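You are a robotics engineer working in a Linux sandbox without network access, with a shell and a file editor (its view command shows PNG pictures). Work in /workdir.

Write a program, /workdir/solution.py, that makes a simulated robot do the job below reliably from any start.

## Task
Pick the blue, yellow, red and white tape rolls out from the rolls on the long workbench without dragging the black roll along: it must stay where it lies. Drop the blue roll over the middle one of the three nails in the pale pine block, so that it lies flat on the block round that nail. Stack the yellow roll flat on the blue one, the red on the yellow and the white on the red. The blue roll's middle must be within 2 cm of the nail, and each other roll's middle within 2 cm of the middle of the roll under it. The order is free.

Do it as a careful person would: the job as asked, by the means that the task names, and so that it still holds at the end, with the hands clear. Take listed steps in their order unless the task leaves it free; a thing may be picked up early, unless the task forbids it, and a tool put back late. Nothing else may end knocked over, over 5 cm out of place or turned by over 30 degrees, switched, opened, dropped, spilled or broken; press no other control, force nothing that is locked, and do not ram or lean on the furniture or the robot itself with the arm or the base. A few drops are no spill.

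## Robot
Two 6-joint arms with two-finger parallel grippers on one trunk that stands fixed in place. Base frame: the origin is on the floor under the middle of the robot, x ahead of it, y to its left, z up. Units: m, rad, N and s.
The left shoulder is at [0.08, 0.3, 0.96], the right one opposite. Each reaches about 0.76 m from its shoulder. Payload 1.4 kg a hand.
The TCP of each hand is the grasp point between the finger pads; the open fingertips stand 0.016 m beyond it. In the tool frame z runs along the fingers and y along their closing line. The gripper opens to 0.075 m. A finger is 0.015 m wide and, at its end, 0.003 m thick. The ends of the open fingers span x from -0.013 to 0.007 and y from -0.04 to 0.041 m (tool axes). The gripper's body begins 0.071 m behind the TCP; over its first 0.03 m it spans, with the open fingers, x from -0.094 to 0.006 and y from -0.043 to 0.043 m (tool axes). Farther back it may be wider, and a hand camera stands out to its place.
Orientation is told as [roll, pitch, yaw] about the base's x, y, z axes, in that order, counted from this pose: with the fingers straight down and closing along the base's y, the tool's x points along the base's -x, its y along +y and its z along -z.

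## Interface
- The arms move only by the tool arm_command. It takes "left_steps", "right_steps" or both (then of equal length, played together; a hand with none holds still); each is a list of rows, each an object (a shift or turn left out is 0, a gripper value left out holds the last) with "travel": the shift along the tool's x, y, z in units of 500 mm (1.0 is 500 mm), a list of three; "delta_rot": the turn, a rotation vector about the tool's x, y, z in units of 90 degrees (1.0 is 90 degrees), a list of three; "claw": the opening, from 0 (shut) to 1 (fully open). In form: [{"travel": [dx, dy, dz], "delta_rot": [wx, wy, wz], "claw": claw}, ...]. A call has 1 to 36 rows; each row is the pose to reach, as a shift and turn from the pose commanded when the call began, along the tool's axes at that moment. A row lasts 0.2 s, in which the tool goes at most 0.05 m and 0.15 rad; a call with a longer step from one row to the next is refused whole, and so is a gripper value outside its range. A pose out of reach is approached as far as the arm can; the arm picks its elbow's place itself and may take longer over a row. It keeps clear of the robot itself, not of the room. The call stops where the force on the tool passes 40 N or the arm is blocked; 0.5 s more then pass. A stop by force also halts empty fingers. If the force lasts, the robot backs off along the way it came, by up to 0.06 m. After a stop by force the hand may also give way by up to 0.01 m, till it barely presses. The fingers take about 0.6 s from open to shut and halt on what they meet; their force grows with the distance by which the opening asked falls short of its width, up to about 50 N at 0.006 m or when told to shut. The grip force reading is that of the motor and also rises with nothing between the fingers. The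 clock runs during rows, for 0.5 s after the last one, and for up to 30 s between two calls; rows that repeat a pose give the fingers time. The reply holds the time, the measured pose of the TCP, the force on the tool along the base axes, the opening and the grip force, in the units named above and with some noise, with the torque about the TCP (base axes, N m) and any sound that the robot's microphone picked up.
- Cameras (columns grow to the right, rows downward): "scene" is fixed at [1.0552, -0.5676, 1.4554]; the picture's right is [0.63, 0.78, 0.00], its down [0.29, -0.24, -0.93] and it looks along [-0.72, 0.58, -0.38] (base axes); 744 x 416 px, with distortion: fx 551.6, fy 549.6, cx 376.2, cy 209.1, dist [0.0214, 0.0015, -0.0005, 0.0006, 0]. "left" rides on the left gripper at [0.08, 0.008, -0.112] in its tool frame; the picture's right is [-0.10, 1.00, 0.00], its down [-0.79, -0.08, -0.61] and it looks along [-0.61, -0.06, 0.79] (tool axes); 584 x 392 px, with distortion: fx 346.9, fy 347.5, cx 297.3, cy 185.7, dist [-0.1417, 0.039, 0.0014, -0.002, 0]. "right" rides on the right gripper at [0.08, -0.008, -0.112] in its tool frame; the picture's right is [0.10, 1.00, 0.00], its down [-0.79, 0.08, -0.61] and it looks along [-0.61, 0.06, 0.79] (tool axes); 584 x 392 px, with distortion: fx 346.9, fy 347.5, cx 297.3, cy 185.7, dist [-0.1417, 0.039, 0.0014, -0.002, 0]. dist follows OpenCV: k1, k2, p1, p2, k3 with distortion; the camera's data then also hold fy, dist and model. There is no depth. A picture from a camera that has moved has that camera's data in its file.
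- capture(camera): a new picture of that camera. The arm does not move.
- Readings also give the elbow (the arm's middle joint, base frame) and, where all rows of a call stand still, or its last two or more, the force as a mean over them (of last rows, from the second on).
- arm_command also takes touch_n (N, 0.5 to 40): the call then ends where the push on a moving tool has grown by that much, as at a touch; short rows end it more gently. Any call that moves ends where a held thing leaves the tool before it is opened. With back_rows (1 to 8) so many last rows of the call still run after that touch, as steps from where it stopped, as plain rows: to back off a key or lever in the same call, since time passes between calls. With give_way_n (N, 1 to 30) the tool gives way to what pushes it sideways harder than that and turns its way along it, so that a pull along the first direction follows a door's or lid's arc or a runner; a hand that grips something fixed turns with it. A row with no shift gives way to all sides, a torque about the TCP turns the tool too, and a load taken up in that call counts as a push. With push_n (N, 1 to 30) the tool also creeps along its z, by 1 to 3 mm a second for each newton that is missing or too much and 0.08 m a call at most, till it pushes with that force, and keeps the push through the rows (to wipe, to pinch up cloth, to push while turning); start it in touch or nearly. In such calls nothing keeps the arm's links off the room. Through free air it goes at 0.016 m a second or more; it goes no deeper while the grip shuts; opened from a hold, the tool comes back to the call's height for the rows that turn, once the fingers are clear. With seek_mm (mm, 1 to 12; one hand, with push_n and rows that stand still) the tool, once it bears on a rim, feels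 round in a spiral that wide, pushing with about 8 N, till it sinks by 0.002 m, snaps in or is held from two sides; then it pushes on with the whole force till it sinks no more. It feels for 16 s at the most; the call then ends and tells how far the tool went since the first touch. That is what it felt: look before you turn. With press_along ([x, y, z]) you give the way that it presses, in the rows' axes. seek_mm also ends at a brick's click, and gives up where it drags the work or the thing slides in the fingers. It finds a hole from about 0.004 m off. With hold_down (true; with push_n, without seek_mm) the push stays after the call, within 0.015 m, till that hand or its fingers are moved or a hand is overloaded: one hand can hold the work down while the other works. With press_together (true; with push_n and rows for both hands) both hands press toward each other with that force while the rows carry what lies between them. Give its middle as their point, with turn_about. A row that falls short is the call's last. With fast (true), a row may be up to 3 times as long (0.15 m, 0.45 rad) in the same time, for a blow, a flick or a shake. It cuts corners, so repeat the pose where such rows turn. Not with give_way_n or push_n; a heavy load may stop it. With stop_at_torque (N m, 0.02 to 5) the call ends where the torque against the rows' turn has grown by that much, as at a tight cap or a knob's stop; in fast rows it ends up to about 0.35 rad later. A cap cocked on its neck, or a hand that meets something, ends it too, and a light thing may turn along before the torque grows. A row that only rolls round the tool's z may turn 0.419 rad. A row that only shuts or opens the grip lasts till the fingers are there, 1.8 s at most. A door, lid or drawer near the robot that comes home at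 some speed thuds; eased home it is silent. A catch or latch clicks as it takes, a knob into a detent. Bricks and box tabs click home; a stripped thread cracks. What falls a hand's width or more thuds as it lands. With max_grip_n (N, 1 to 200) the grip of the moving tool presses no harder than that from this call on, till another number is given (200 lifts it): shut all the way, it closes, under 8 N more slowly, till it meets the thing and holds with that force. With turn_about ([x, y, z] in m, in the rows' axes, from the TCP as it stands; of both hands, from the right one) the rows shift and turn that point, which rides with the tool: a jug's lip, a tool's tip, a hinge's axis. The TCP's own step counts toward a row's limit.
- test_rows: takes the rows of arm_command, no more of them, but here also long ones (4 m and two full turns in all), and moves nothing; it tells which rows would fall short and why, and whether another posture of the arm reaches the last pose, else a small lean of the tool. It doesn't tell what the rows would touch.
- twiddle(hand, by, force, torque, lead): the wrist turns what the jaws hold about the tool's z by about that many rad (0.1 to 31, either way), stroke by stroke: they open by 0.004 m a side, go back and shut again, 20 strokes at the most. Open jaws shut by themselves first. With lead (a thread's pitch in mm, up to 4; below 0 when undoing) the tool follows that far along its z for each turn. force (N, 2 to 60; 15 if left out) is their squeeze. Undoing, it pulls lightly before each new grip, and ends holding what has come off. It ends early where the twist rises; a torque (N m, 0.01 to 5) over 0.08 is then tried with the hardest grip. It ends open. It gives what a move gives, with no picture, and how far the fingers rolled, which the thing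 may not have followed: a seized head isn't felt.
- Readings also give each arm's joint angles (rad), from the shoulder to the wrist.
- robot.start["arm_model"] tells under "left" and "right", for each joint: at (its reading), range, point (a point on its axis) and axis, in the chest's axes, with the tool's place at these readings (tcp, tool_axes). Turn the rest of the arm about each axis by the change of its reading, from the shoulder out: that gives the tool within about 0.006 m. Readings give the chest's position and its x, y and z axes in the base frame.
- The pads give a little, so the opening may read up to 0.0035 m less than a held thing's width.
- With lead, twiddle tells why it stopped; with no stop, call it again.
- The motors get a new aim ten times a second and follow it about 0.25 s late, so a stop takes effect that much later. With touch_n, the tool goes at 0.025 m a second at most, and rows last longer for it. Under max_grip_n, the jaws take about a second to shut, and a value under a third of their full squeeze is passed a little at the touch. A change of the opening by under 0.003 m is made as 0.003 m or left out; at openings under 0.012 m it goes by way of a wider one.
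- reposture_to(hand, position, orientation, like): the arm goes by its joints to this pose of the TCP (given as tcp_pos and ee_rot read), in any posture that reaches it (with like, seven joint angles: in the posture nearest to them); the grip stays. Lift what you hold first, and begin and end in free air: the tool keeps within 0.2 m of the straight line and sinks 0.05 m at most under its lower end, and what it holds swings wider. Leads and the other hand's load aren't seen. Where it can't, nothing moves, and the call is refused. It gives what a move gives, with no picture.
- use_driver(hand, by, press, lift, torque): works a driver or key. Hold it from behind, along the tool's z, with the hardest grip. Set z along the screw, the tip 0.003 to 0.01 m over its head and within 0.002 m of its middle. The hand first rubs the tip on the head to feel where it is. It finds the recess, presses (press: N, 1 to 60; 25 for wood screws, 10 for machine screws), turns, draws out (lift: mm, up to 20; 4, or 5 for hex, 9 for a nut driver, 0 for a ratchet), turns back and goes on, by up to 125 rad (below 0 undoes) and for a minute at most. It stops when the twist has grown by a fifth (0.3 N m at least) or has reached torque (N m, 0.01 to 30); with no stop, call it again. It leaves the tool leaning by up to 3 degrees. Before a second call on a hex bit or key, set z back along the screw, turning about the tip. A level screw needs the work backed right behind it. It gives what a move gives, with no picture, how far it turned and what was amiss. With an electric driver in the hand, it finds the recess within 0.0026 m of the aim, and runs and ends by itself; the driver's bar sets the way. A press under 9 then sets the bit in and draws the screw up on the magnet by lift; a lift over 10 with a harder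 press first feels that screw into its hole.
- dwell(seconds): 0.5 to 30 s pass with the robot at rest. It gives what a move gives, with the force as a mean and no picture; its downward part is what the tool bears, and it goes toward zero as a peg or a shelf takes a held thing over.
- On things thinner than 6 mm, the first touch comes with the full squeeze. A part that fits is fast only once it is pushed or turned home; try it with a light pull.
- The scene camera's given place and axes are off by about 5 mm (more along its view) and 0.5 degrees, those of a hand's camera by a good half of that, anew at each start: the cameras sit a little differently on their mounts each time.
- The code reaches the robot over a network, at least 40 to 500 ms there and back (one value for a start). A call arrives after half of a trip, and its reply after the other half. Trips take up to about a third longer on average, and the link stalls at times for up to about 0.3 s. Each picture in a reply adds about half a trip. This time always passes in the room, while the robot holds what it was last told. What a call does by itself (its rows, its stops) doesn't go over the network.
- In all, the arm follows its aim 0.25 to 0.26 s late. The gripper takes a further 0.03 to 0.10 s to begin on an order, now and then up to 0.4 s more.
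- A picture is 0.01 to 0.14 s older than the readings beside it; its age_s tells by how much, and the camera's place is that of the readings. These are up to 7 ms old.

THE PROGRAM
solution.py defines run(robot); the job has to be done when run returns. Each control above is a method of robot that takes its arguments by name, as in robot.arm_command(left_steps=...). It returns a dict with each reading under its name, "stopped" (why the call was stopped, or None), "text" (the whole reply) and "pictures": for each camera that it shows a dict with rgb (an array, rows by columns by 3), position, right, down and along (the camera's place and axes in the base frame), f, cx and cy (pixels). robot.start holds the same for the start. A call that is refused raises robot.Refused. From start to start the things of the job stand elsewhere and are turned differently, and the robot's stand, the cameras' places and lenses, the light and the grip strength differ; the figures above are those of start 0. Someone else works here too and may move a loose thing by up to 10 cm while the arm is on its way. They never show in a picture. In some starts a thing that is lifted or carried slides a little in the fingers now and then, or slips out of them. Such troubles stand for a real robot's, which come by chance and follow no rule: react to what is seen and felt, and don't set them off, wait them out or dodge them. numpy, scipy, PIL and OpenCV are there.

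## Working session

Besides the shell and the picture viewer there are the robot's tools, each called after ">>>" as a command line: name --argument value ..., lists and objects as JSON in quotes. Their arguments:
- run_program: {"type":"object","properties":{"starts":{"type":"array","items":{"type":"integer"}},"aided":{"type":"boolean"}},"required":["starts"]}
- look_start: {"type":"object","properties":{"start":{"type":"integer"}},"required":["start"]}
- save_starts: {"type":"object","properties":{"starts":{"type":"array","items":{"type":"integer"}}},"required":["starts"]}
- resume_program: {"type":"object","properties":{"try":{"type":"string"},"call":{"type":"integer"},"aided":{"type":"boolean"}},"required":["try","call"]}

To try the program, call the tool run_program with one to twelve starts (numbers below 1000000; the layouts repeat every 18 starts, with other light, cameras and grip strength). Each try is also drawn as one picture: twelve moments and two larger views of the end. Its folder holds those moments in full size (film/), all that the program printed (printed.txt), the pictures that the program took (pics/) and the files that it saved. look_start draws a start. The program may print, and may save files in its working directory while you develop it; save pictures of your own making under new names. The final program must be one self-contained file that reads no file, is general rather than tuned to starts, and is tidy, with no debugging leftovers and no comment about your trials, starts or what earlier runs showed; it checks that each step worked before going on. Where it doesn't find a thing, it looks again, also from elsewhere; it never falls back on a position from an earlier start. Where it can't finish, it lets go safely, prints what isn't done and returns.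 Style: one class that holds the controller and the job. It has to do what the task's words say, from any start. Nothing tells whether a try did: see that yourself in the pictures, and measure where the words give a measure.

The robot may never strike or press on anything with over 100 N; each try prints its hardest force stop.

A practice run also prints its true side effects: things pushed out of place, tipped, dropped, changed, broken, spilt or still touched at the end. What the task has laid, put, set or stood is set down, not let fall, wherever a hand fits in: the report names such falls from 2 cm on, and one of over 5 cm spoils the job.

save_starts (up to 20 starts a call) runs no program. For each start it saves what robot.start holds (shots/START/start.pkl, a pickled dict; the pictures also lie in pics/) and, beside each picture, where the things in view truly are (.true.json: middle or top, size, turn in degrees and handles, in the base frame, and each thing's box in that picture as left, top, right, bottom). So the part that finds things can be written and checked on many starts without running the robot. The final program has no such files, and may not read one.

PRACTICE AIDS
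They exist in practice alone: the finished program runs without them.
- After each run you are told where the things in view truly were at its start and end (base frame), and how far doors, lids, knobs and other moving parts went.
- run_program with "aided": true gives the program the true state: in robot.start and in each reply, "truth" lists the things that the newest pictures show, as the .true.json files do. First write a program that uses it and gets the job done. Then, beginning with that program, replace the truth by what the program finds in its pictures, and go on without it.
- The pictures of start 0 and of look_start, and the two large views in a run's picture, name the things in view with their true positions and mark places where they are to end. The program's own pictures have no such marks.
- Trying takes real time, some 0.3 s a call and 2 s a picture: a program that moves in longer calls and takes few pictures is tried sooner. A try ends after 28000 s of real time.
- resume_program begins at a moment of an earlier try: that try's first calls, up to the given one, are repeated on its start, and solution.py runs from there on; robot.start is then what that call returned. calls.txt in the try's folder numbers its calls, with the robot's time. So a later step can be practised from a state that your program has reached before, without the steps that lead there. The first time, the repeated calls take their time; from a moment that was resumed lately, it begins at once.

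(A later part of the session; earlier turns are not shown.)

```bash
cd /workdir && cat src/a_head.py src/b_vision.py
```

```text
"""Stack the blue, yellow, red and white tape rolls round the middle nail of the pine block.

Sight: every picture is matched against models of the rolls, the block and its nails.  One
Kalman filter holds their places together with the pose error of each camera, so a hand is
steered by where it truly is rather than by where its motors read it.

Motion: the work lies near the end of the arms' reach, so a hand must lean, and it has to keep
that lean from pick to place for the roll to stay flat.  A planner picks the hand, the lean and
the headings that keep clear of everything; where none serves both ends, the roll is set down
on a free spot of the bench and gripped anew.
"""
from contextlib import suppress
from types import SimpleNamespace

import cv2
import numpy as np
from scipy.sparse import coo_matrix
from scipy.sparse.csgraph import dijkstra
from scipy.spatial.transform import Rotation

# The things of the job (m).
ORDER = ("blue", "yellow", "red", "white")
RADIUS = {"blue": 0.0329, "yellow": 0.0314, "red": 0.0302, "white": 0.0282, "black": 0.0324}
BORE = {"blue": 0.0199, "yellow": 0.0186, "red": 0.0182, "white": 0.0166, "black": 0.0192}
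THINGS = ("block", *RADIUS)
ROLL_H = 0.019
BEVEL = 0.001
BLOCK = np.array([0.22, 0.08, 0.06])
NAIL_PITCH = 0.07
NAIL_H = 0.025
BENCH_Z = 0.93
BENCH_THICK = 0.04

# The robot (m, rad).  WRIST leads from the crossing of the last two joints to the TCP, in tool axes.
HANDS = ("left", "right")
UP = np.array([0.0, 0.0, 1.0])
TOOL_DOWN = np.diag([-1.0, 1.0, -1.0])
FULL_OPEN = 0.075
SHOULDER_OUT, UPPER_ARM, FOREARM, WRIST_LINK = 0.02, 0.264, 0.2523, 0.0743
FOREARM_CRANK, WRIST_RANGE = 0.24, 1.53
WRIST = np.array([0.045, 0, 0.1657])
CAMERA_RADIUS = 0.012
FRICTION_PLAY = np.array([0.015, 0.009, 0.024])
SIGHT_LINE = np.array([-0.39, 0, 0.92])

# The grip: fingertips this far above the roll's foot, its middle this far ahead of the TCP.
TIP_GAP = 0.006
GRIP_AHEAD = 0.005
GRIP_TOLERANCE = np.array([0.004, 0.002, 0.0025])
STAND_OFF = 0.09
LIFT = 0.02
RELAY_COST = 0.08
LEANS = np.radians(np.arange(30, 83, 2.5))
SWERVES = np.radians(np.arange(-50, 51, 5))

# Outline of a finger as its camera sees it: tool x, distance outside the pad, tool z.
FINGER_OUTLINE = np.array([
    [-26.9, 0.4, -12], [-21.4, 0.4, -3], [-14.6, 0.4, 6], [-7.6, 0.4, 13.5], [-5.3, 0.4, 15.8],
    [5.8, 0.4, 16], [5.8, 3.0, 16], [5.8, 3.5, 13.5], [5.8, 5.6, 2], [5.8, 6.8, -6],
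    [5.8, 9.6, -16], [5.8, 14.9, -28]]) / 1000
FINGER_ROOT = np.array([[6.4, 23, -50], [6.4, 25, -66], [-55, 25, -66], [-55, 0.4, -58]]) / 1000

# Filter state.  Camera: turn (own axes), shift.  Block: middle, yaw.  Roll: middle, tilt.
SLOT = {"left": slice(0, 6), "right": slice(6, 12), "scene": slice(12, 18), "block": slice(18, 22)}
SLOT.update({name: slice(22 + 5 * i, 27 + 5 * i) for i, name in enumerate(RADIUS)})
STATE_SIZE = 47

# How a hand camera's pose error wanders between pictures: anyway, over a long way, and per radian of swing.
DRIFT = np.array([[4, 4, 18], [4, 8, 2], [2, 3, 10], [0.6, 2, 1], [0.6, 2, 2], [0.6, 1.5, 1]]) / 1000

Setback = RuntimeError      # A step went wrong; the job goes on after a fresh look.
Impasse = LookupError       # There is no way on.


# ---------------------------------------------------------------------------------- geometry

def turn(vector):
    vector = np.asarray(vector, float)
    return Rotation.from_rotvec(vector.reshape(-1, 3)).as_matrix().reshape(vector.shape + (3,))


def turn_vector(matrix):
    return Rotation.from_matrix(matrix).as_rotvec()


def unit(v):
    return v / np.maximum(np.linalg.norm(v, axis=-1, keepdims=True), 1e-12)


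def ramp(value, zero, one):
    return np.clip((value - zero) / (one - zero), 0, 1)


def grid(*axes):
    return np.stack(np.meshgrid(*axes, indexing="ij"), -1).reshape(-1, len(axes))


def span(half, step):
    return np.arange(-int(half / step + 0.5), int(half / step + 0.5) + 1) * step


def along(points, pitch):
    """Evenly spaced samples of a polyline, with the direction at each."""
    samples, directions = [], []
    for a, b in zip(points[:-1], points[1:]):
        count = max(1, round(np.linalg.norm(b - a) / pitch))
        samples.append(a + np.outer((np.arange(count) + 0.5) / count, b - a))
        directions.append(np.tile(unit(b - a), (count, 1)))
    return np.vstack(samples), np.vstack(directions)


def roll_axis(roll):
    return turn([roll[3], roll[4], 0]) @ UP


def tilt_of(axis):
    return (unit(np.cross(UP, axis)) * np.arccos(np.clip(axis[2], -1, 1)))[:2]


def resting_height(name, axis):
    """The height of a roll's middle where it touches the bench with its axis so."""
    return BENCH_Z + abs(axis[2]) * ROLL_H / 2 + np.hypot(axis[0], axis[1]) * RADIUS[name]


def nail_feet(block):
    way = np.array([np.cos(block[3]), np.sin(block[3]), 0])
    return block[:3] + UP * BLOCK[2] / 2 + np.outer([-1, 0, 1], way) * NAIL_PITCH


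def slab_crossing(start, step, half):
    step = np.where(np.abs(step) < 1e-9, 1e-9, step)
    a, b = (-half - start) / step, (half - start) / step
    return np.minimum(a, b), np.maximum(a, b)


def behind(points, eye, name, thing):
    """Which of the points the named thing hides from the eye."""
    if name == "bench":
        share = (points[..., 0] - thing[0] - thing[1] * points[..., 1]) / np.maximum(points[..., 0] - eye[0], 1e-6)
        return (share > 0) & (share < 1) & (points[..., 2] + share * (eye[2] - points[..., 2]) < BENCH_Z - 0.001)
    if name == "block":
        axes = turn(UP * thing[3])
        near, far = slab_crossing((points - thing[:3]) @ axes, (eye - points) @ axes, BLOCK / 2 - 0.001)
        near, far = near.max(-1), far.min(-1)
    else:
        axes = turn([thing[3], thing[4], 0])
        start, step = (points - thing[:3]) @ axes, (eye - points) @ axes
        near, far = slab_crossing(start[..., 2], step[..., 2], ROLL_H / 2 - 0.001)
        a = (step[..., :2] ** 2).sum(-1) + 1e-12
        b = (start[..., :2] * step[..., :2]).sum(-1)
        root = np.sqrt(np.maximum(b * b - a * ((start[..., :2] ** 2).sum(-1) - (RADIUS[name] + 0.001) ** 2), 0))
        near, far = np.maximum(near, (-b - root) / a), np.minimum(far, (-b + root) / a)
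    return np.maximum(near, 0) < np.minimum(far, 1)


# ---------------------------------------------------------------------------------- pictures

def make_view(picture):
    u, _, vt = np.linalg.svd(np.c_[picture["right"], picture["down"], picture["along"]])
    rgb = cv2.GaussianBlur(np.asarray(picture["rgb"], np.float32), (0, 0), 0.7)
    lab = cv2.cvtColor(rgb / 255, cv2.COLOR_RGB2Lab)
    place = np.array(picture["position"], float)
    return SimpleNamespace(
        rgb=rgb, lab=lab, pale=0.5 * lab[..., 0] + lab[..., 2], size=np.array(rgb.shape[1::-1]),
        f=np.array([picture["f"], picture.get("fy", picture["f"])]), c=np.array([picture["cx"], picture["cy"]]),
        k=np.array(picture.get("dist", np.zeros(5))), read_axes=u @ vt, read_eye=place, axes=u @ vt, eye=place,
        hand=np.zeros(rgb.shape[:2], np.uint8), colours=None)


def project(view, points):
    q = (points - view.eye) @ view.axes
    depth = np.maximum(q[..., 2], 1e-3)
    x, y, k = q[..., 0] / depth, q[..., 1] / depth, view.k
    r = np.minimum(x * x + y * y, 3)
    gain = 1 + r * (k[0] + r * (k[1] + r * k[4]))
    return np.stack([x * gain + 2 * k[2] * x * y + k[3] * (r + 2 * x * x),
                     y * gain + 2 * k[3] * x * y + k[2] * (r + 2 * y * y)], -1) * view.f + view.c


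def sample(image, pixels):
    """Interpolated values of an image; zero outside it."""
    flat = np.clip(pixels, -9, 9999).reshape(-1, 2).astype(np.float32)
    rows = np.pad(flat, ((0, 512 - len(flat) % 512), (0, 0))).reshape(-1, 512, 2)
    values = cv2.remap(image, rows, None, cv2.INTER_LINEAR)
    return values.reshape(-1, *image.shape[2:])[:len(flat)].reshape(pixels.shape[:-1] + image.shape[2:])


def in_sight(view, pixels, border=2):
    return ((pixels > border) & (pixels < view.size - 1 - border)).all(-1) & (sample(view.hand, pixels) == 0)


def image_normals(view, points, directions):
    pixels = project(view, points)
    tangents = unit(project(view, points + 1e-4 * directions) - pixels)
    return pixels, tangents[..., ::-1] * [1, -1]


def profiles(image, pixels, normals, offsets):
    """Image values across an edge at each of its samples, averaged a little along it."""
    line = pixels[:, None] + normals[:, None] * offsets[..., None]
    side = normals[:, None, ::-1] * [1, -1]
    return (sample(image, line - side) + sample(image, line) + sample(image, line + side)) / 3


def tints(view):
    """Each pixel's redness, blueness and lightness, on a log scale."""
    log = np.log(view.rgb + 12)
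    return np.stack([log[..., 0] - log[..., 1], log[..., 2] - log[..., 1], log[..., 1]], -1)


def bench_tint(view):
    """The tint of the bench's wood in this view, and how many samples that rests on."""
    pixels = project(view, grid(np.arange(0.5, 0.85, 0.01), np.arange(-0.4, 0.5, 0.01), [BENCH_Z]))
    values = sample(tints(view), pixels[in_sight(view, pixels)])
    values = values[(values[:, 0] > 0.04) & (values[:, 0] < 0.4) & (values[:, 1] < -0.2) & (values[:, 1] > -0.75)]
    return (np.median(values, 0) if len(values) else np.array([0.2, -0.45, 5.1])), len(values)


def colour_maps(view, wood):
    """How much each pixel looks like each roll, like wood or like glare, judged against the bench's own tint."""
    (red, blue, light), (wood_red, wood_blue, wood_light) = np.moveaxis(tints(view), -1, 0), wood
    cool, wood_cool = blue - red, min(wood_blue - wood_red, -0.35)
    maps = {"blue": ramp(cool, 0.08, 0.35) * ramp(blue, 0.05, 0.18),
            "red": ramp(red - wood_red, 0.25, 0.5) * ramp(blue + red, -0.1, 0.2),
            "yellow": ramp(wood_blue - blue - 1.5 * np.maximum(red - wood_red, 0), 0.08, 0.26)}
    plain = 1 - np.maximum.reduce(list(maps.values()))
    maps["white"] = plain * ramp(cool / wood_cool, 0.78, 0.5) * ramp(light - wood_light, -0.6, -0.3)
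    maps["black"] = plain * ramp(light - wood_light, -0.5, -0.8) * ramp(cool / wood_cool, 1.2, 0.9)
    maps["glare"] = ramp(view.rgb[..., :2].min(-1), 240, 252)
    maps["wood"] = plain * ramp(cool / wood_cool, 0.45, 0.65) * ramp(red / max(wood_red, 0.08), 0.2, 0.5)
    return {name: (m * (view.hand == 0)).astype(np.float32) for name, m in maps.items()}


# ---------------------------------------------------------------------------------- searching

def roll_scores(view, name, middles, axis, things):
    """How well a roll of this colour would explain the picture at each of the middles."""
    own = view.colours[name]
    cover = np.maximum.reduce([view.colours[other] for other in RADIUS if other != name] + [view.hand > 0])
    inside = np.where(own > 0.5, 2 * own - 1, (2 * own - 1) * (1 - cover)).astype(np.float32)
    outer, bore, half, gap = RADIUS[name], BORE[name], ROLL_H / 2, 0.003

    to_eye = view.eye - middles
    height = to_eye @ axis
    front = unit(to_eye - np.outer(height, axis))
    frame = np.stack([front, np.cross(axis, front), np.outer(np.where(height < 0, -1, 1), axis)], 1)

    def circle(radius, degrees, levels):
        a = np.radians(degrees)
        return np.vstack([np.c_[radius * np.cos(a), radius * np.sin(a), np.full(len(a), z)] for z in levels])

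    def placed(local):
        return middles[:, None] + local @ frame

    arc, whole = np.arange(-70, 71, 20), np.arange(0, 360, 22.5)
    surface = placed(np.r_[circle(outer, np.arange(-75, 76, 15), [-0.6 * half, 0, 0.6 * half]),
                           circle((outer + bore) / 2, whole, [half])])
    far_rim = np.where((np.abs(height) > half + gap)[:, None, None],
                       placed(circle(outer + gap, arc + 180, [half + gap])), placed(circle(outer, arc, [half + gap])))
    around = np.concatenate([far_rim, placed(circle(outer + gap, arc, [-half - gap])),
                             placed(circle(outer + 1.3 * gap, [-88, -80, 80, 88], [-0.5 * half, 0.5 * half]))], 1)
    hole = placed(circle(0.5 * bore, whole[::2], [half]))
    votes = sample(inside, project(view, surface))
    for solid in {"bench", "block"} & set(things):
        votes[behind(surface, view.eye, solid, things[solid])] = 0
    steep = ramp((np.abs(height) - half) / np.linalg.norm(to_eye, axis=1), 0.12, 0.3)
    return (votes.mean(1) - 1.5 * sample(own, project(view, around)).mean(1)
            - 0.5 * steep * sample(own, project(view, hole)).mean(1))


def search_roll(view, name, middles, axis, things):
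    """The best of the middles for this roll, refined, and its score."""
    pixels = project(view, middles)
    half = view.f[0] * RADIUS[name] / np.linalg.norm(middles - view.eye, axis=1) * 0.8
    table = cv2.integral(view.colours[name])
    (u0, v0), (u1, v1) = (np.clip(pixels + s * half[:, None] * [1, 0.6], 0, view.size).astype(int).T for s in (-1, 1))
    filled = (table[v1, u1] - table[v0, u1] - table[v1, u0] + table[v0, u0]) / (2.4 * half ** 2)
    middles = middles[filled > 0.1]
    if not len(middles):
        return None, 0.0
    middles = middles[::1 + len(middles) // 25000]
    best = middles[roll_scores(view, name, middles, axis, things).argmax()]
    for step in (0.003, 0.001):
        middles = best + grid(*[span(2 * step, step)] * 3)
        scores = roll_scores(view, name, middles, axis, things)
        best = middles[scores > scores.max() - 0.015].mean(0)
    return np.r_[best, tilt_of(axis)], scores.max()


def search_tilted_roll(view, name, middles, axes, things):
    """The best pose of a roll among these middles and axes, refined, and its score."""
    scores = np.array([roll_scores(view, name, middles, axis, things)
                       - (middles[:, 2] < resting_height(name, axis) - 0.007) for axis in axes])
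    found = [search_roll(view, name, middles[[scores[i].argmax()]], axes[i], things) for i in scores.max(1).argsort()[-4:]]
    return max(found, key=lambda pair: pair[1])


def nail_scores(view, feet):
    """How much the picture shows a thin dull pin standing on each of the feet."""
    points = feet[..., None, :] + np.outer(np.linspace(0.2, 0.85, 5), UP) * NAIL_H
    pixels, normals = image_normals(view, points, UP)
    width = 1.6 + view.f[0] * 0.002 / np.linalg.norm(points - view.eye, axis=-1)
    middle, a, b = (sample(view.pale, pixels + s * normals * width[..., None]) for s in (0, -1, 1))
    dip = (np.minimum(a, b) - middle) / (0.15 * np.maximum(np.minimum(a, b), 30))
    return (np.clip(dip, -0.3, 1) * in_sight(view, pixels, 6)).mean(-1)


def block_edges(block, eye):
    """Samples of the block's edges that face the eye, with their directions."""
    axes = turn(UP * block[3])
    facing = (eye - block[:3]) @ axes
    parts = [np.zeros((2, 0, 3))]
    for i, j, k in ((0, 1, 2), (1, 0, 2), (2, 0, 1)):
        for a, b in grid([-1, 1], [-1, 1]):
            if a * facing[j] > BLOCK[j] / 2 or b * facing[k] > BLOCK[k] / 2:
                middle = block[:3] + axes[:, j] * a * BLOCK[j] / 2 + axes[:, k] * b * BLOCK[k] / 2
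                parts.append(along(middle + np.outer([-1, 1], axes[:, i]) * (BLOCK[i] / 2 - 0.003), 0.006))
    return np.vstack([p for p, _ in parts]), np.vstack([d for _, d in parts])


def edge_scores(view, points, directions):
    """How much the picture shows an edge through each point in its direction."""
    pixels, normals = image_normals(view, points, directions)
    steps = []
    for way in (normals, normals[..., ::-1] * [1, -1]):
        change = sample(view.lab, pixels + 2 * way) - sample(view.lab, pixels - 2 * way)
        steps.append(np.linalg.norm(change, axis=-1))
    return np.clip((steps[0] - steps[1]) / 6, -1, 1) * in_sight(view, pixels, 4)


def block_score(view, block):
    return (nail_scores(view, nail_feet(block)).mean()
            + edge_scores(view, *block_edges(block, view.eye)).mean())


def search_block(view, guess, spread):
    """The block's best pose within the spread of the guess, and its score."""
    step = 0.002
    rim = int(NAIL_PITCH / step) + 1
    xs, ys, zs, yaws = (g + span(s, d) for g, s, d in zip(guess, spread, (step, step, 0.007, 0.035)))
    wide = [np.arange(-rim, len(a) + rim) * step + a[0] for a in (xs, ys)]
    shifts = np.round(NAIL_PITCH / step * np.c_[np.cos(yaws), np.sin(yaws)]).astype(int)
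    chosen = [guess]
    for z in zs:
        nails = nail_scores(view, grid(*wide, [z + BLOCK[2] / 2])).reshape(len(wide[0]), -1).astype(np.float32)
        nails += cv2.dilate(nails, np.ones((2, 2), np.uint8))
        sums = np.array([sum(nails[rim + s * i:rim + s * i + len(xs), rim + s * j:rim + s * j + len(ys)]
                             for s in (-1, 0, 1)) for i, j in shifts])
        for _ in range(min(40, 6 + sums.size // 4000)):
            k, i, j = np.unravel_index(sums.argmax(), sums.shape)
            chosen.append(np.array([xs[i], ys[j], z, yaws[k]]))
            sums[max(k - 2, 0):k + 3, max(i - 3, 0):i + 4, max(j - 3, 0):j + 4] = -9
    chosen.sort(key=lambda block: -block_score(view, block))
    return max((polish_block(view, block) for block in chosen[:3]), key=lambda found: found[1])


def polish_block(view, block):
    """Climbs from a rough pose of the block to the nearest best one."""
    ray = unit(block[:3] - view.eye)
    moves = np.r_[np.diag([1, 1, 1, 10]), [np.r_[ray * 1.5, 0]], [np.r_[unit(ray * [1, 1, 0]) * 1.5, 0]]]
    start, score = block, block_score(view, block)
    for step in (0.004, 0.002, 0.002, 0.001, 0.001):
        for move in np.r_[moves, -moves]:
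            trial = block + step * move
            trial_score = block_score(view, trial) if abs(trial[2] - start[2]) < 0.008 else -1
            if trial_score > score:
                block, score = trial, trial_score
    return block, score


def search_bench_edge(view):
    """The bench's front edge as x at y = 0 and its slope, and the score of that line."""
    lines = grid(np.arange(0.38, 0.66, 0.002), span(0.12, 0.01))
    ys = np.arange(-0.45, 0.45, 0.01)
    top = np.stack(np.broadcast_arrays(lines[:, :1] + lines[:, 1:] * ys, ys, BENCH_Z), -1)
    upper, lower = (project(view, top - UP * (BENCH_THICK + d)) for d in (-0.005, 0.005))
    seen = in_sight(view, upper) & in_sight(view, lower)
    ends = (sample(view.colours["wood"], upper) - sample(view.colours["wood"], lower)) * seen
    crease = edge_scores(view, top, np.array([0.0, 1.0, 0.0]))
    scores = (ends + 0.4 * crease).sum(1) / np.maximum(seen.sum(1), 25)
    return lines[scores.argmax()], scores.max()


# ---------------------------------------------------------------------------------- contour fitting

def roll_contour(name, roll, eye):
    """Samples of the roll's outline and bore as the eye sees them: points, directions, outward ways."""
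    axis = roll_axis(roll)
    height = (eye - roll[:3]) @ axis
    axis, height = axis * np.sign(height + 1e-9), abs(height)
    flat = eye - roll[:3] - axis * height
    front = unit(flat)
    side = np.cross(axis, front)
    edge = np.arccos(min(RADIUS[name] / np.linalg.norm(flat), 0.9))
    near, far = np.linspace(-edge, edge, 27)[1:-1], np.linspace(edge, 2 * np.pi - edge, 27)[1:-1]
    half = ROLL_H / 2 - BEVEL
    parts = []

    def rim(angles, radius, level, lean, bevel):
        radial = np.outer(np.cos(angles), front) + np.outer(np.sin(angles), side)
        points, directions = roll[:3] + radius * radial + level * axis, np.cross(axis, radial)
        outward = unit(np.cross(directions, points - eye))
        outward *= np.sign((outward * (radial * lean[0] + axis * lean[1])).sum(1))[:, None]
        parts.append((points + bevel * outward, directions, outward))

    rim(near, RADIUS[name] - BEVEL, -half, (1, -1), BEVEL)
    rim(far if height > half else near, RADIUS[name] - BEVEL, half, (1, 1), BEVEL)
    if height - half > 0.12 * np.linalg.norm(flat):
        rim(np.arange(24) * np.pi / 12, BORE[name], ROLL_H / 2, (-1, 0), 0)
    for angle in (-edge, edge):
        radial = np.cos(angle) * front + np.sin(angle) * side
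        points = roll[:3] + RADIUS[name] * radial + np.outer(np.linspace(-0.85, 0.85, 12) * half, axis)
        parts.append((points, np.tile(axis, (12, 1)), np.tile(radial, (12, 1))))
    return [np.vstack(column) for column in zip(*parts)]


def best_offsets(strength, offsets, reach):
    """Where each profile peaks, favouring the expected place, and how far that peak is trusted."""
    index = (strength * np.exp(-0.5 * (offsets / reach) ** 2)).argmax(1)
    peak = np.take_along_axis(strength, index[:, None], 1)[:, 0]
    return offsets[index], np.clip(peak, 0, 1) * (np.abs(offsets[index]) < reach - 0.1)


def hidden(points, eye, name, things):
    return np.logical_or.reduce([behind(points, eye, other, things[other]) for other in things if other != name])


def contour_profiles(view, name, things, offsets, zoom):
    """The visible samples of a thing: points, image normals, weights, and their edge strength at each offset.

    The offsets count in pixels that are zoom times as large as the picture's.
    """
    thing = things[name]
    if name == "block":
        points, directions = block_edges(thing, view.eye)
        pins = (nail_feet(thing)[:, None] + np.outer(np.linspace(0.12, 0.8, 12), UP) * NAIL_H).reshape(-1, 3)
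        is_pin = np.arange(len(points) + len(pins)) >= len(points)
        points, directions = np.r_[points, pins], np.r_[directions, np.tile(UP, (len(pins), 1))]
        pixels, normals = image_normals(view, points, directions)
    else:
        points, directions, outward = roll_contour(name, thing, view.eye)
        pixels, normals = image_normals(view, points, directions)
        normals *= np.sign(((project(view, points + 1e-4 * outward) - pixels) * normals).sum(1))[:, None]
    margin = normals * (min(offsets[-1], 9) * zoom + 1)
    seen = in_sight(view, pixels + margin) & in_sight(view, pixels - margin) & ~hidden(points, view.eye, name, things)
    points, pixels, normals = points[seen], pixels[seen], normals[seen]

    def across(image, shift):
        return profiles(image, pixels, normals, offsets * zoom + shift)

    step = np.linalg.norm(across(view.lab, 0.75 * zoom) - across(view.lab, -0.75 * zoom), axis=-1) / 8
    if name == "block":
        is_pin = is_pin[seen]
        width = 1.2 + view.f[0] * 0.0015 / np.linalg.norm(points - view.eye, axis=1, keepdims=True)
        core = sum(across(view.pale, s * width) for s in (-0.3, 0, 0.3)) / 3
        a, b = (across(view.pale, s * (width + 0.5)) for s in (-1, 1))
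        step[is_pin] = np.maximum((a + b) / 2 - core - 0.3 * np.abs(a - b), 0)[is_pin] / 6
        return points, normals, np.where(is_pin, 1.5, 0.6), step
    own = view.colours[name]
    inner = np.maximum(own, view.colours["glare"]) if name == "yellow" else own
    contrast = across(inner, -2.5 * zoom) - across(own, 2.5 * zoom)
    trust = 0.35 if name in ("white", "black") else 0.15
    return points, normals, np.ones(len(points)), step * np.clip(contrast + trust, 0.7 * trust, 0.8) / 0.8


def match_contour(view, name, things, reach, zoom):
    """The visible samples of a thing: points, image normals, the offsets at which the picture shows them, weights."""
    offsets = span(reach, 0.25)
    points, normals, weights, strength = contour_profiles(view, name, things, offsets, zoom)
    found, trust = best_offsets(strength, offsets, reach)
    return points, normals, found, weights * trust


def pixel_gradient(view, points, normals):
    """How far each point's image moves along its normal when the point moves along x, y and z."""
    moved = project(view, points[:, None] + 1e-5 * np.eye(3)) - project(view, points)[:, None]
    return (moved * normals[:, None]).sum(-1) / 1e-5


def camera_jacobian(view, points, gradient):
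    return np.c_[-np.cross(points - view.eye, gradient) @ view.axes, -gradient]


def state_jacobian(view, camera, name, thing, points, gradient):
    """The gradient of each point's measure with respect to the whole filter state."""
    jacobian = np.zeros((len(points), STATE_SIZE))
    jacobian[:, SLOT[camera]] = camera_jacobian(view, points, gradient)
    if name == "block":
        spins = UP[None]
    else:
        tilt = np.r_[thing[3:], 0]
        spins = turn_vector(turn(tilt + 1e-5 * np.eye(3)[:2]) @ turn(-tilt)) / 1e-5
    jacobian[:, SLOT[name]] = np.c_[gradient, np.cross(points - thing[:3], gradient) @ spins.T]
    return jacobian


def finger_points(points, opening, side):
    return (points + [0, opening / 2, 0]) * [1, side, 1]


def fit_mount(views, given):
    """The camera's true pose on its hand, from the outline of the open fingers in these views."""
    parts = [along(finger_points(FINGER_OUTLINE, FULL_OPEN, side)[::side], 0.002) for side in (-1, 1)]
    points, directions = np.vstack([p for p, _ in parts]), np.vstack([d for _, d in parts])
    view = SimpleNamespace(**{**vars(views[0]), "eye": given[0], "axes": given[1]})
    pixels, normals = image_normals(view, points, directions)
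    tips = project(view, np.array([[0, -0.04, 0], [0, 0.04, 0]]))
    if (normals * (pixels - tips[(points[:, 1] > 0).astype(int)])).sum() < 0:
        directions = -directions
    pale = np.mean([v.pale for v in views], 0)
    prior = np.diag(1 / np.array([0.005] * 3 + [0.003] * 3) ** 2)
    error = np.zeros(6)
    for reach in (18, 14, 10, 7, 5, 3, 2, 2):
        pixels, normals = image_normals(view, points, directions)
        offsets = span(reach, 0.25)
        rise = profiles(pale, pixels, normals, offsets + 0.75) - profiles(pale, pixels, normals, offsets - 0.75)
        found, weights = best_offsets(rise / 10, offsets, reach)
        weights /= 1 + (found / (0.3 * reach)) ** 2
        jacobian = camera_jacobian(view, points, pixel_gradient(view, points, normals))
        error += np.linalg.solve(prior + jacobian.T * weights @ jacobian, jacobian.T @ (weights * found) - prior @ error)
        view.eye, view.axes = given[0] + error[3:], given[1] @ turn(error[:3])
    return (view.eye, view.axes), weights.mean()


def hand_mask(view, mount, opening, margin):
    """The pixels that the camera's own gripper covers."""
    local = SimpleNamespace(**{**vars(view), "eye": mount[0], "axes": mount[1]})
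    shapes = [finger_points(np.r_[FINGER_OUTLINE, FINGER_ROOT], opening, side) for side in (-1, 1)]
    shapes.append(np.array([[0.006, -0.064, -0.062], [0.006, 0.064, -0.062], [0, 0.064, -0.1], [0, -0.064, -0.1]]))
    mask = np.zeros_like(view.hand)
    for shape in shapes:
        cv2.fillPoly(mask, [np.round(project(local, along(np.r_[shape, shape[:1]], 0.003)[0])).astype(np.int32)], 1)
    return cv2.dilate(mask, cv2.getStructuringElement(cv2.MORPH_ELLIPSE, (2 * margin + 1,) * 2))
```

```bash
cd /workdir && cat src/b_zplan.py src/c_sight.py
```

```text
# ---------------------------------------------------------------------------------- reach and clearance

def lean_axes(heading, lean):
    """Tool axes for fingers that point along the heading and lean this far from straight down."""
    return turn(np.multiply.outer(heading, UP)) @ turn(np.multiply.outer(lean, [0, -1, 0])) @ TOOL_DOWN


def reach_slack(base, places, axes):
    """How much farther (m) the arm that stands at base could stretch at these poses of its tool."""
    wrist = places - axes @ WRIST - base
    pitch = np.arctan2((axes[..., 2] * unit(wrist * [1, 1, 0])).sum(-1), axes[..., 2, 2]) % (2 * np.pi)
    out = np.linalg.norm(wrist[..., :2], axis=-1) - SHOULDER_OUT - WRIST_LINK * np.sin(pitch)
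    rise = wrist[..., 2] - WRIST_LINK * np.cos(pitch)
    length = np.hypot(out, rise)
    bend = np.arccos(np.clip((FOREARM ** 2 + length ** 2 - UPPER_ARM ** 2) / (2 * FOREARM * length), -1, 1))
    wrist_bend = pitch - np.arctan2(out, rise) - bend - FOREARM_CRANK
    return np.minimum(UPPER_ARM + FOREARM - length, 0.2 * (WRIST_RANGE - np.abs(wrist_bend)))


def hand_shape():
    """The open hand as balls: tool x, y, z, radius, and the room wanted round each when gripping."""
    finger = []
    for z in (0.016, 0.008, 0, -0.008, -0.017, -0.027, -0.038, -0.05, -0.062):
        thick = np.interp(z, [-0.06, -0.028, -0.006, 0.016], [0.026, 0.016, 0.007, 0.003])
        back = np.interp(z, [-0.058, -0.012, 0.006, 0.016], [-0.055, -0.027, -0.015, -0.005])
        finger += [[x, FULL_OPEN / 2 + thick, z, 0] for x in np.linspace(0.006, back, 2 + int((0.006 - back) / 0.018))]
        finger += [[0.006, FULL_OPEN / 2, z, 0]] * (z > -0.02)
    body = np.r_[grid([-0.004], span(0.05, 0.0167), [-0.076, -0.095, -0.115, -0.14], [0.01]),
                 grid([-0.04, -0.08], span(0.03, 0.03), [-0.085], [0.015])]
    camera = np.r_[grid([0.02, 0.04, 0.06], [0], [-0.112], [0.012]), grid([0.08], [-0.008, 0.008], [-0.112], [CAMERA_RADIUS])]
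    balls = np.r_[finger, np.array(finger) * [1, -1, 1, 1], body, camera]
    return np.c_[balls, np.interp(balls[:, 2], [-0.11, 0.008], [0.013, 0.004])]


HAND_SHAPE = hand_shape()


def roll_shape(name, offset, axis):
    """A roll that is held at this offset and axis, as balls like those of the hand."""
    across = unit(np.cross(axis, [0, 1, 0]))
    angles = np.arange(12) * np.pi / 6
    ring = np.outer(np.cos(angles), across) + np.outer(np.sin(angles), np.cross(axis, across))
    middles = offset + np.r_[ring * (RADIUS[name] - 0.007), ring[::4] * 0.01]
    return np.c_[middles, np.full((len(middles), 2), [ROLL_H / 2, 0.004])]


def outside(*gaps):
    """Distance to a solid from the distances beyond each pair of its faces; below 0 inside it."""
    return np.sqrt(sum(np.maximum(gap, 0) ** 2 for gap in gaps)) + np.minimum(np.maximum.reduce(gaps), 0)


def distance_to(points, name, thing):
    if name == "bench":
        return outside(thing[0] + thing[1] * points[..., 1] - points[..., 0], points[..., 2] - BENCH_Z)
    if name == "block":
        x, y, z = np.moveaxis((points - thing[:3]) @ turn(UP * thing[3]), -1, 0)
        x, y = np.abs(x), np.abs(y)
        nails = outside(np.hypot(np.minimum(x, np.abs(x - NAIL_PITCH)), y) - 0.004, z - BLOCK[2] / 2 - NAIL_H)
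        return np.minimum(outside(x - BLOCK[0] / 2, y - BLOCK[1] / 2, z - BLOCK[2] / 2), nails)
    x, y, z = np.moveaxis((points - thing[:3]) @ turn([thing[3], thing[4], 0]), -1, 0)
    return outside(np.hypot(x, y) - RADIUS[name] - 0.002, np.abs(z) - ROLL_H / 2) - (0 if name in ORDER else 0.003)


def clearances(shape, places, axes, obstacles):
    """The free room round each ball of the shape at each pose of the tool."""
    points = places[..., None, :] + shape[:, :3] @ np.swapaxes(axes, -1, -2)
    return np.minimum.reduce([distance_to(points, *item) for item in obstacles.items()]) - shape[:, 3]


def grip_poses(roll, headings, leans):
    """Tool poses that take the roll across its middle, with the fingertips just above its foot."""
    tilt = turn([roll[3], roll[4], 0])
    height = TIP_GAP - ROLL_H / 2 + 0.016 * np.cos(leans) + 0.006 * np.sin(leans)
    offsets = np.stack([-GRIP_AHEAD * np.cos(headings), -GRIP_AHEAD * np.sin(headings), height], -1)
    return roll[:3] + offsets @ tilt.T, tilt @ lean_axes(headings, leans)


def risk(ease):
    """What it costs to work with this ease (1: with room to spare, 0: just)."""
    return (1 - ease) ** 2 + 4 * np.maximum(0.4 - ease, 0)


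def cheapest_way(places, costs):
    """Indices of the cheapest chain of neighbours through a lattice, from [0, 0, 0] to [-1, 0, 0]."""
    index = np.arange(costs.size).reshape(costs.shape)
    padded = np.pad(index, 1, constant_values=-1)
    pairs = np.vstack([np.c_[index.ravel(), np.roll(padded, step, (0, 1, 2))[1:-1, 1:-1, 1:-1].ravel()]
                       for step in grid(*[[-1, 0, 1]] * 3) if step.any()])
    a, b = pairs[pairs[:, 1] >= 0].T
    places, costs = places.reshape(-1, 3), costs.ravel()
    weights = (np.linalg.norm(places[a] - places[b], axis=1) + 0.002) * (costs[a] + costs[b])
    before = dijkstra(coo_matrix((weights, (a, b)), (costs.size,) * 2), indices=0, return_predecessors=True)[1]
    way = [index[-1, 0, 0]]
    while way[-1]:
        way.append(before[way[-1]])
    return way[::-1]

# ---------------------------------------------------------------------------------- the robot and its job

class TapeStacker:
    def __init__(self, robot):
        self.robot = robot
        self.reading = robot.start
        self.base, self.aim, self.given_mount, self.mount, self.mount_views = {}, {}, {}, {}, {}
        self.state, self.cov = np.zeros(STATE_SIZE), np.eye(STATE_SIZE)
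        for hand in HANDS:
            joints = robot.start["arm_model"][hand]["point"]
            self.base[hand] = np.r_[joints[0][:2], joints[1][2]] + robot.start["chest position"]
            place, axes = self.aim[hand] = self.read_pose(hand)
            view = make_view(robot.start["pictures"][hand])
            self.given_mount[hand] = self.mount[hand] = (axes.T @ (view.eye - place), axes.T @ view.axes)
            self.mount_views[hand] = []
            self.loosen(hand, [0.04] * 3 + [0.007] * 3)
        self.loosen("scene", [0.009] * 3 + [0.008] * 3)
        self.known, self.doubted = set(), set()
        self.last_view, self.wood = {}, {}
        self.edge, self.edge_lines = np.array([0.42, 0.0]), []
        self.held = self.active = self.view = None
        self.attempts, self.studied = [], False

    def read_pose(self, hand):
        axes = Rotation.from_euler("xyz", self.reading[hand + "_ee_rot"]).as_matrix() @ TOOL_DOWN
        return np.array(self.reading[hand + "_tcp_pos"], float), axes

    # ------------------------------------------------------------------------------ the filter

    def thing(self, name):
        return self.state[SLOT[name]].copy()

    def things(self, *without):
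        """The bench and all that is known to be on it."""
        return {"bench": self.edge} | {name: self.thing(name) for name in THINGS if name in self.known - set(without)}

    def loosen(self, name, sigmas):
        """Forgets what the filter has learnt about one camera or thing."""
        self.cov[SLOT[name], :] = self.cov[:, SLOT[name]] = 0
        self.cov[SLOT[name], SLOT[name]] = np.diag(np.square(sigmas))

    def drift(self, name, sigmas):
        self.cov[SLOT[name], SLOT[name]] += np.diag(np.square(sigmas))

    def put(self, name, pose, tilt=0.004):
        """Enters a thing afresh at about this pose."""
        if name == "block":
            self.state[SLOT[name]] = [pose[0], pose[1], BENCH_Z + BLOCK[2] / 2, pose[3]]
            self.loosen(name, [0.03, 0.03, 0.0005, 0.1])
        else:
            self.state[SLOT[name]] = np.r_[pose, 0, 0][:5]
            self.loosen(name, [0.03] * 3 + [tilt] * 2)
        self.known.add(name)

    def keep_above_bench(self, name):
        """Corrects the filter where it has a roll sunk into the bench."""
        roll, z = self.thing(name), SLOT[name].start + 2
        depth = resting_height(name, roll_axis(roll)) - roll[2]
        if depth > 0.001:
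            gain = self.cov[z] / (self.cov[z, z] + 0.001 ** 2)
            self.state += gain * depth
            self.cov -= np.outer(gain, self.cov[z])

    def aim_view(self, view, camera):
        error = self.thing(camera)
        view.axes, view.eye = view.read_axes @ turn(error[:3]), view.read_eye + error[3:]

    def middle_jacobian(self, view, camera, name):
        """How the place where a thing's middle seems to be depends on the state."""
        thing = self.thing(name)
        return state_jacobian(view, camera, name, thing, np.tile(thing[:3], (3, 1)), np.eye(3))

    def fit(self, view, camera, name, middle):
        """One filter update from the contour of a thing seen about here; returns how well it fits."""
        prior, information = self.state.copy(), np.linalg.inv(self.cov)
        ray = middle - view.eye
        distance = np.linalg.norm(ray)
        noise = (0.0015 + 0.004 * distance) ** 2 * np.eye(3) + 0.04 ** 2 * np.outer(ray, ray)
        jacobian = self.middle_jacobian(view, camera, name)
        self.state += self.cov @ jacobian.T @ np.linalg.solve(jacobian @ self.cov @ jacobian.T + noise, middle - prior[SLOT[name]][:3])
        zoom = np.clip(0.15 / distance, 1, 2.5)
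        for reach in (9, 7, 5, 4, 3, 2.5, 2, 2):
            self.aim_view(view, camera)
            things = self.things()
            points, normals, found, weights = match_contour(view, name, things, reach, zoom)
            weights = weights / (1 + (found / max(0.35 * reach, 0.8)) ** 2)
            jacobian = state_jacobian(view, camera, name, things[name], points, pixel_gradient(view, points, normals) / zoom)
            matrix = information + jacobian.T * weights @ jacobian / 4
            self.state += np.linalg.solve(matrix, information @ (prior - self.state) + jacobian.T @ (weights * found) / 4)
        self.cov = np.linalg.inv(matrix)
        if name in RADIUS and not self.holds(name):
            self.keep_above_bench(name)
        self.aim_view(view, camera)
        return weights.sum() / max(len(weights), 20)

    # ------------------------------------------------------------------------------ seeing

    def take_view(self, camera):
        view = make_view(self.robot.capture(camera=camera)["pictures"][camera])
        if camera in HANDS:
            opening = self.reading[camera + "_opening"]
            if opening > FULL_OPEN - 0.001 and len(self.mount_views[camera]) < 3:
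                mount, quality = fit_mount(self.mount_views[camera] + [view], self.given_mount[camera])
                if quality > 0.55:
                    self.mount[camera] = mount
                    self.mount_views[camera].append(view)
            view.hand = hand_mask(view, self.mount[camera], opening, 2 if self.mount_views[camera] else 12)
            last_eye, last_axes = self.last_view.get(camera, (view.eye, view.axes))
            way = min(np.linalg.norm(view.eye - last_eye) / 0.12, 1.0)
            swing = min(np.linalg.norm(turn_vector(view.axes @ last_axes.T)), 1.2)
            self.drift(camera, DRIFT @ [1, way, swing])
            self.last_view[camera] = view.eye, view.axes
        self.aim_view(view, camera)
        tint, count = bench_tint(view)
        if camera not in self.wood or (count > 400 and view.eye[2] > BENCH_Z + 0.08):
            self.wood[camera] = tint
        view.colours = colour_maps(view, self.wood[camera])
        return view

    def visible_share(self, view, name):
        """The share of a known thing's outline that this view should show."""
        if name not in self.known:
            return 0.0
        things = self.things()
        points = (block_edges(things[name], view.eye) if name == "block" else roll_contour(name, things[name], view.eye))[0]
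        return (in_sight(view, project(view, points)) & ~hidden(points, view.eye, name, things)).sum() / max(len(points), 1)

    def align(self, view, camera, names):
        """Corrects the camera by the one image shift that suits the outlines of all these things best."""
        offsets, shifts = span(36, 0.5), grid(span(24, 1), span(24, 1))
        points, normals, weights, strength = (np.concatenate(column) for column in zip(
            *[contour_profiles(view, name, self.things(), offsets, 1) for name in names]))
        if len(points) < 20:
            return
        middle = np.tile(points.mean(0), (2, 1))
        jacobian = np.zeros((2, STATE_SIZE))
        jacobian[:, SLOT[camera]] = camera_jacobian(view, middle, pixel_gradient(view, middle, np.eye(2)))
        spread = jacobian @ self.cov @ jacobian.T + 4 * np.eye(2)
        strength = cv2.blur(cv2.dilate(np.minimum(strength, 1).astype(np.float32), np.ones((1, 3), np.uint8)), (5, 1))
        index = np.round(2 * normals @ shifts.T).astype(int) + len(offsets) // 2
        scores = weights @ np.take_along_axis(strength, index, 1) - 1.5 * (shifts @ np.linalg.inv(spread) * shifts).sum(1)
        self.state += self.cov @ jacobian.T @ np.linalg.solve(spread, shifts[scores.argmax()])
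        self.aim_view(view, camera)

    def spot(self, view, camera, name, scope):
        """Searches the view for a thing; returns its best pose and the score of that.

        The scope is "expected", "nearby", "anywhere" on the bench, there and "tilted", or "slid" in the fingers.
        """
        things = self.things()
        if scope == "slid":
            place, axes = self.tool_in(view, camera)
            middles = place + (self.held.offset * [1, 0, 1] + grid(span(0.024, 0.003), [0], span(0.024, 0.003))) @ axes.T
            return search_tilted_roll(view, name, middles, turn(np.outer(span(0.7, 0.1), axes[:, 1])) @ axes @ self.held.axis, things)
        if scope == "tilted":
            pose = self.spot(view, camera, name, "anywhere")[0]
            if pose is None:
                return None, 0
            ray = unit(pose[:3] - view.eye)
            middles = pose[:3] + grid(span(0.012, 0.006), span(0.012, 0.006), span(0.048, 0.008)) @ np.r_[view.axes.T[:2], [ray]]
            tilts = grid(span(1.5, 0.25), span(1.5, 0.25), [0])
            return search_tilted_roll(view, name, middles, turn(tilts[np.linalg.norm(tilts, axis=1) < 1.65]) @ UP, things)
        rough = self.cov[SLOT[camera], SLOT[camera]][0, 0] > 0.02 ** 2
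        if scope == "anywhere":
            guess, spread = np.array([0.64, 0.03, 0, 0]), np.array([0.22, 0.52, 0.024 * rough])
        else:
            jacobian = self.middle_jacobian(view, camera, name)
            guess, spread = things[name][:4], np.clip(3 * np.sqrt(np.diag(jacobian @ self.cov @ jacobian.T)), 0.006, 0.05)
            spread = np.maximum(spread, [0.04, 0.04, 0.006] if scope == "nearby" else 0)
        if name == "block":
            guess[2] = BENCH_Z + BLOCK[2] / 2
            return search_block(view, guess, np.r_[spread, np.pi / 2 if scope == "anywhere" else 0.05 + 0.1 * rough])
        if scope != "anywhere":
            middles = guess[:3] + grid(*[span(s, 0.003 + s / 12) for s in spread])
            return search_roll(view, name, middles, roll_axis(things[name]), things)
        heights = BENCH_Z + np.arange(0.004 - spread[2], 0.145, 0.006)
        middles = grid(guess[0] + span(spread[0], 0.006), guess[1] + span(spread[1], 0.006), heights)
        return search_roll(view, name, middles, UP, things)

    def observe(self, view, camera, name, seek):
        """Finds one thing in the view and updates the filter; tells whether it was found."""
        share, is_roll, held = self.visible_share(view, name), name != "block", self.holds(name)
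        faint, fair, good = (0.4, 0.62, 0.7) if is_roll else (0.25, 0.4, 0.55)
        scopes = {"unmoved": share > 0.25, "expected": share > 0.25, "nearby": is_roll and not held and share > 0.4,
                  "anywhere": seek, "tilted": is_roll and seek and name in self.known, "slid": held and share > 0.5}
        before = best = self.state, self.cov, self.known
        best_quality = 0
        for scope in filter(scopes.get, scopes):
            afresh = scope not in ("unmoved", "expected")
            self.state, self.cov, self.known = (part.copy() for part in before)
            self.aim_view(view, camera)
            pose, score = (self.thing(name), 1) if scope == "unmoved" else self.spot(view, camera, name, scope)
            self.sighted.setdefault(name, []).append([scope[0], round(score, 2), round(share, 2), pose, None])
            if score < ((0.3 if is_roll else 1) if afresh else 0.1 + 0.3 * share):
                continue
            if afresh:
                self.put(name, pose, 0.1 if held or np.linalg.norm(pose[3:]) > 0.1 else 0.004)
            quality = self.fit(view, camera, name, pose[:3])
            self.sighted[name][-1][-1] = quality
            if afresh:
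                sound = quality > max(fair, best_quality + 0.15) and self.visible_share(view, name) > (0.35 if is_roll else 0.6)
            else:
                sound = quality > max(faint, best_quality + 0.04)
            if sound and (is_roll or block_score(view, self.thing(name)) > (1 if afresh else 0.5 * share)):
                best, best_quality = (self.state, self.cov, self.known), quality
            if best_quality > (good if scope == "unmoved" or seek else fair - 0.04):
                break
        self.state, self.cov, self.known = best
        self.aim_view(view, camera)
        return best_quality > 0

    def holds(self, name):
        return self.held is not None and self.held.name == name

    def tool_in(self, view, hand):
        axes = view.axes @ self.mount[hand][1].T
        return view.eye - axes @ self.mount[hand][0], axes

    def follow_held(self, view):
        """Enters the held roll where the hand has it."""
        place, axes = self.tool_in(view, self.held.hand)
        self.state[SLOT[self.held.name]] = np.r_[place + axes @ self.held.offset, tilt_of(axes @ self.held.axis)]
        self.loosen(self.held.name, [0.002] * 3 + [0.015] * 2)

    def observe_held(self, view):
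        """Updates where the roll sits between the fingers; tells whether it was seen there."""
        held = self.held
        self.follow_held(view)
        error, cov = self.thing(held.hand), self.cov.copy()
        self.loosen(held.hand, [1e-5] * 6)
        unmasked = SimpleNamespace(**{**vars(view), "hand": np.zeros_like(view.hand)})
        unmasked.colours = colour_maps(unmasked, self.wood[held.hand])
        found = self.observe(unmasked, held.hand, held.name, False)
        if found:
            place, axes = self.tool_in(view, held.hand)
            roll = self.thing(held.name)
            held.offset, held.axis = (roll[:3] - place) @ axes, roll_axis(roll) @ axes
        self.state[SLOT[held.hand]], self.cov = error, cov
        return found

    def look(self, camera, seek=()):
        """Takes a picture and updates all that it shows; things in seek are searched for anywhere."""
        view = self.view = self.take_view(camera)
        for name in self.known:
            self.drift(name, [0.0003, 0.0003, 0, 0.002] if name == "block" else [0.0003] * 3 + [0, 0])
        self.sighted = {}
        in_hand = {self.held.name} if self.held and self.held.hand == camera else set()
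        seen = in_hand if in_hand and self.observe_held(view) else set()
        shares = {name: self.visible_share(view, name) for name in THINGS if name not in in_hand}
        if max(shares.values()) > 0.25:
            self.align(view, camera, [name for name in shares if shares[name] > 0.25])
        order = sorted(shares, key=lambda name: -shares[name] * (0.5 if name == "block" else 1))
        seen = seen | {name for name in order if self.observe(view, camera, name, name in seek)}
        if in_hand:
            self.follow_held(view)
        self.doubted = (self.doubted | {name for name in THINGS if self.visible_share(view, name) > 0.6}) - seen
        self.seen = seen
        self.looked(camera)
        return seen

    def scene_hints(self, names):
        """Rough places of things from the fixed camera, which is too far off to rely on for the rolls."""
        self.view = view = self.take_view("scene")
        self.sighted = {}
        if "block" in names and self.observe(view, "scene", "block", True):
            self.drift("block", [0.003, 0.003, 0, 0.01])
        self.seen = set()
        self.looked("scene")
        found = [self.spot(view, "scene", name, "anywhere") for name in RADIUS if name in names]
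        return [pose[:3] for pose, score in sorted(found, key=lambda f: -f[1]) if score > 0.33]

    def check_block(self):
        """Makes sure with the fixed camera that the bare block lies where it did, and keeps that camera true to it."""
        if self.in_place(ORDER[0]):
            return
        view, block = self.take_view("scene"), self.thing("block")
        here, here_score = polish_block(view, block)
        there, score = search_block(view, block, [0.11, 0.11, 0, np.pi / 2])
        self.sighted = {"block": [["h", here_score, 0, here, 0], ["t", score, 0, there, 0]]}
        self.note("scene %.2f %.2f" % (here_score, score), np.round((here - block) * 1000), np.round((there - block) * 1000))
        if score > max(here_score + 0.25, 0.8) and np.linalg.norm(np.r_[there[:2] - block[:2], 0.1 * np.sin(there[3] - block[3])]) > 0.012:
            self.put("block", there)
            self.doubted.add("block")
            raise Setback("the block has been moved")
        if here_score > 0.7:
            self.state[SLOT["scene"]][3:] += 0.7 * (block - here)[:3]

    def measure_edge(self):
        line, score = search_bench_edge(self.view)
        self.note("edge", line, round(score, 2))
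        if score > 0.6:
            self.edge_lines.append(line)
            self.edge = np.median(self.edge_lines, 0)

    def note(self, *words):
        pass

    def looked(self, camera):
        pass
```

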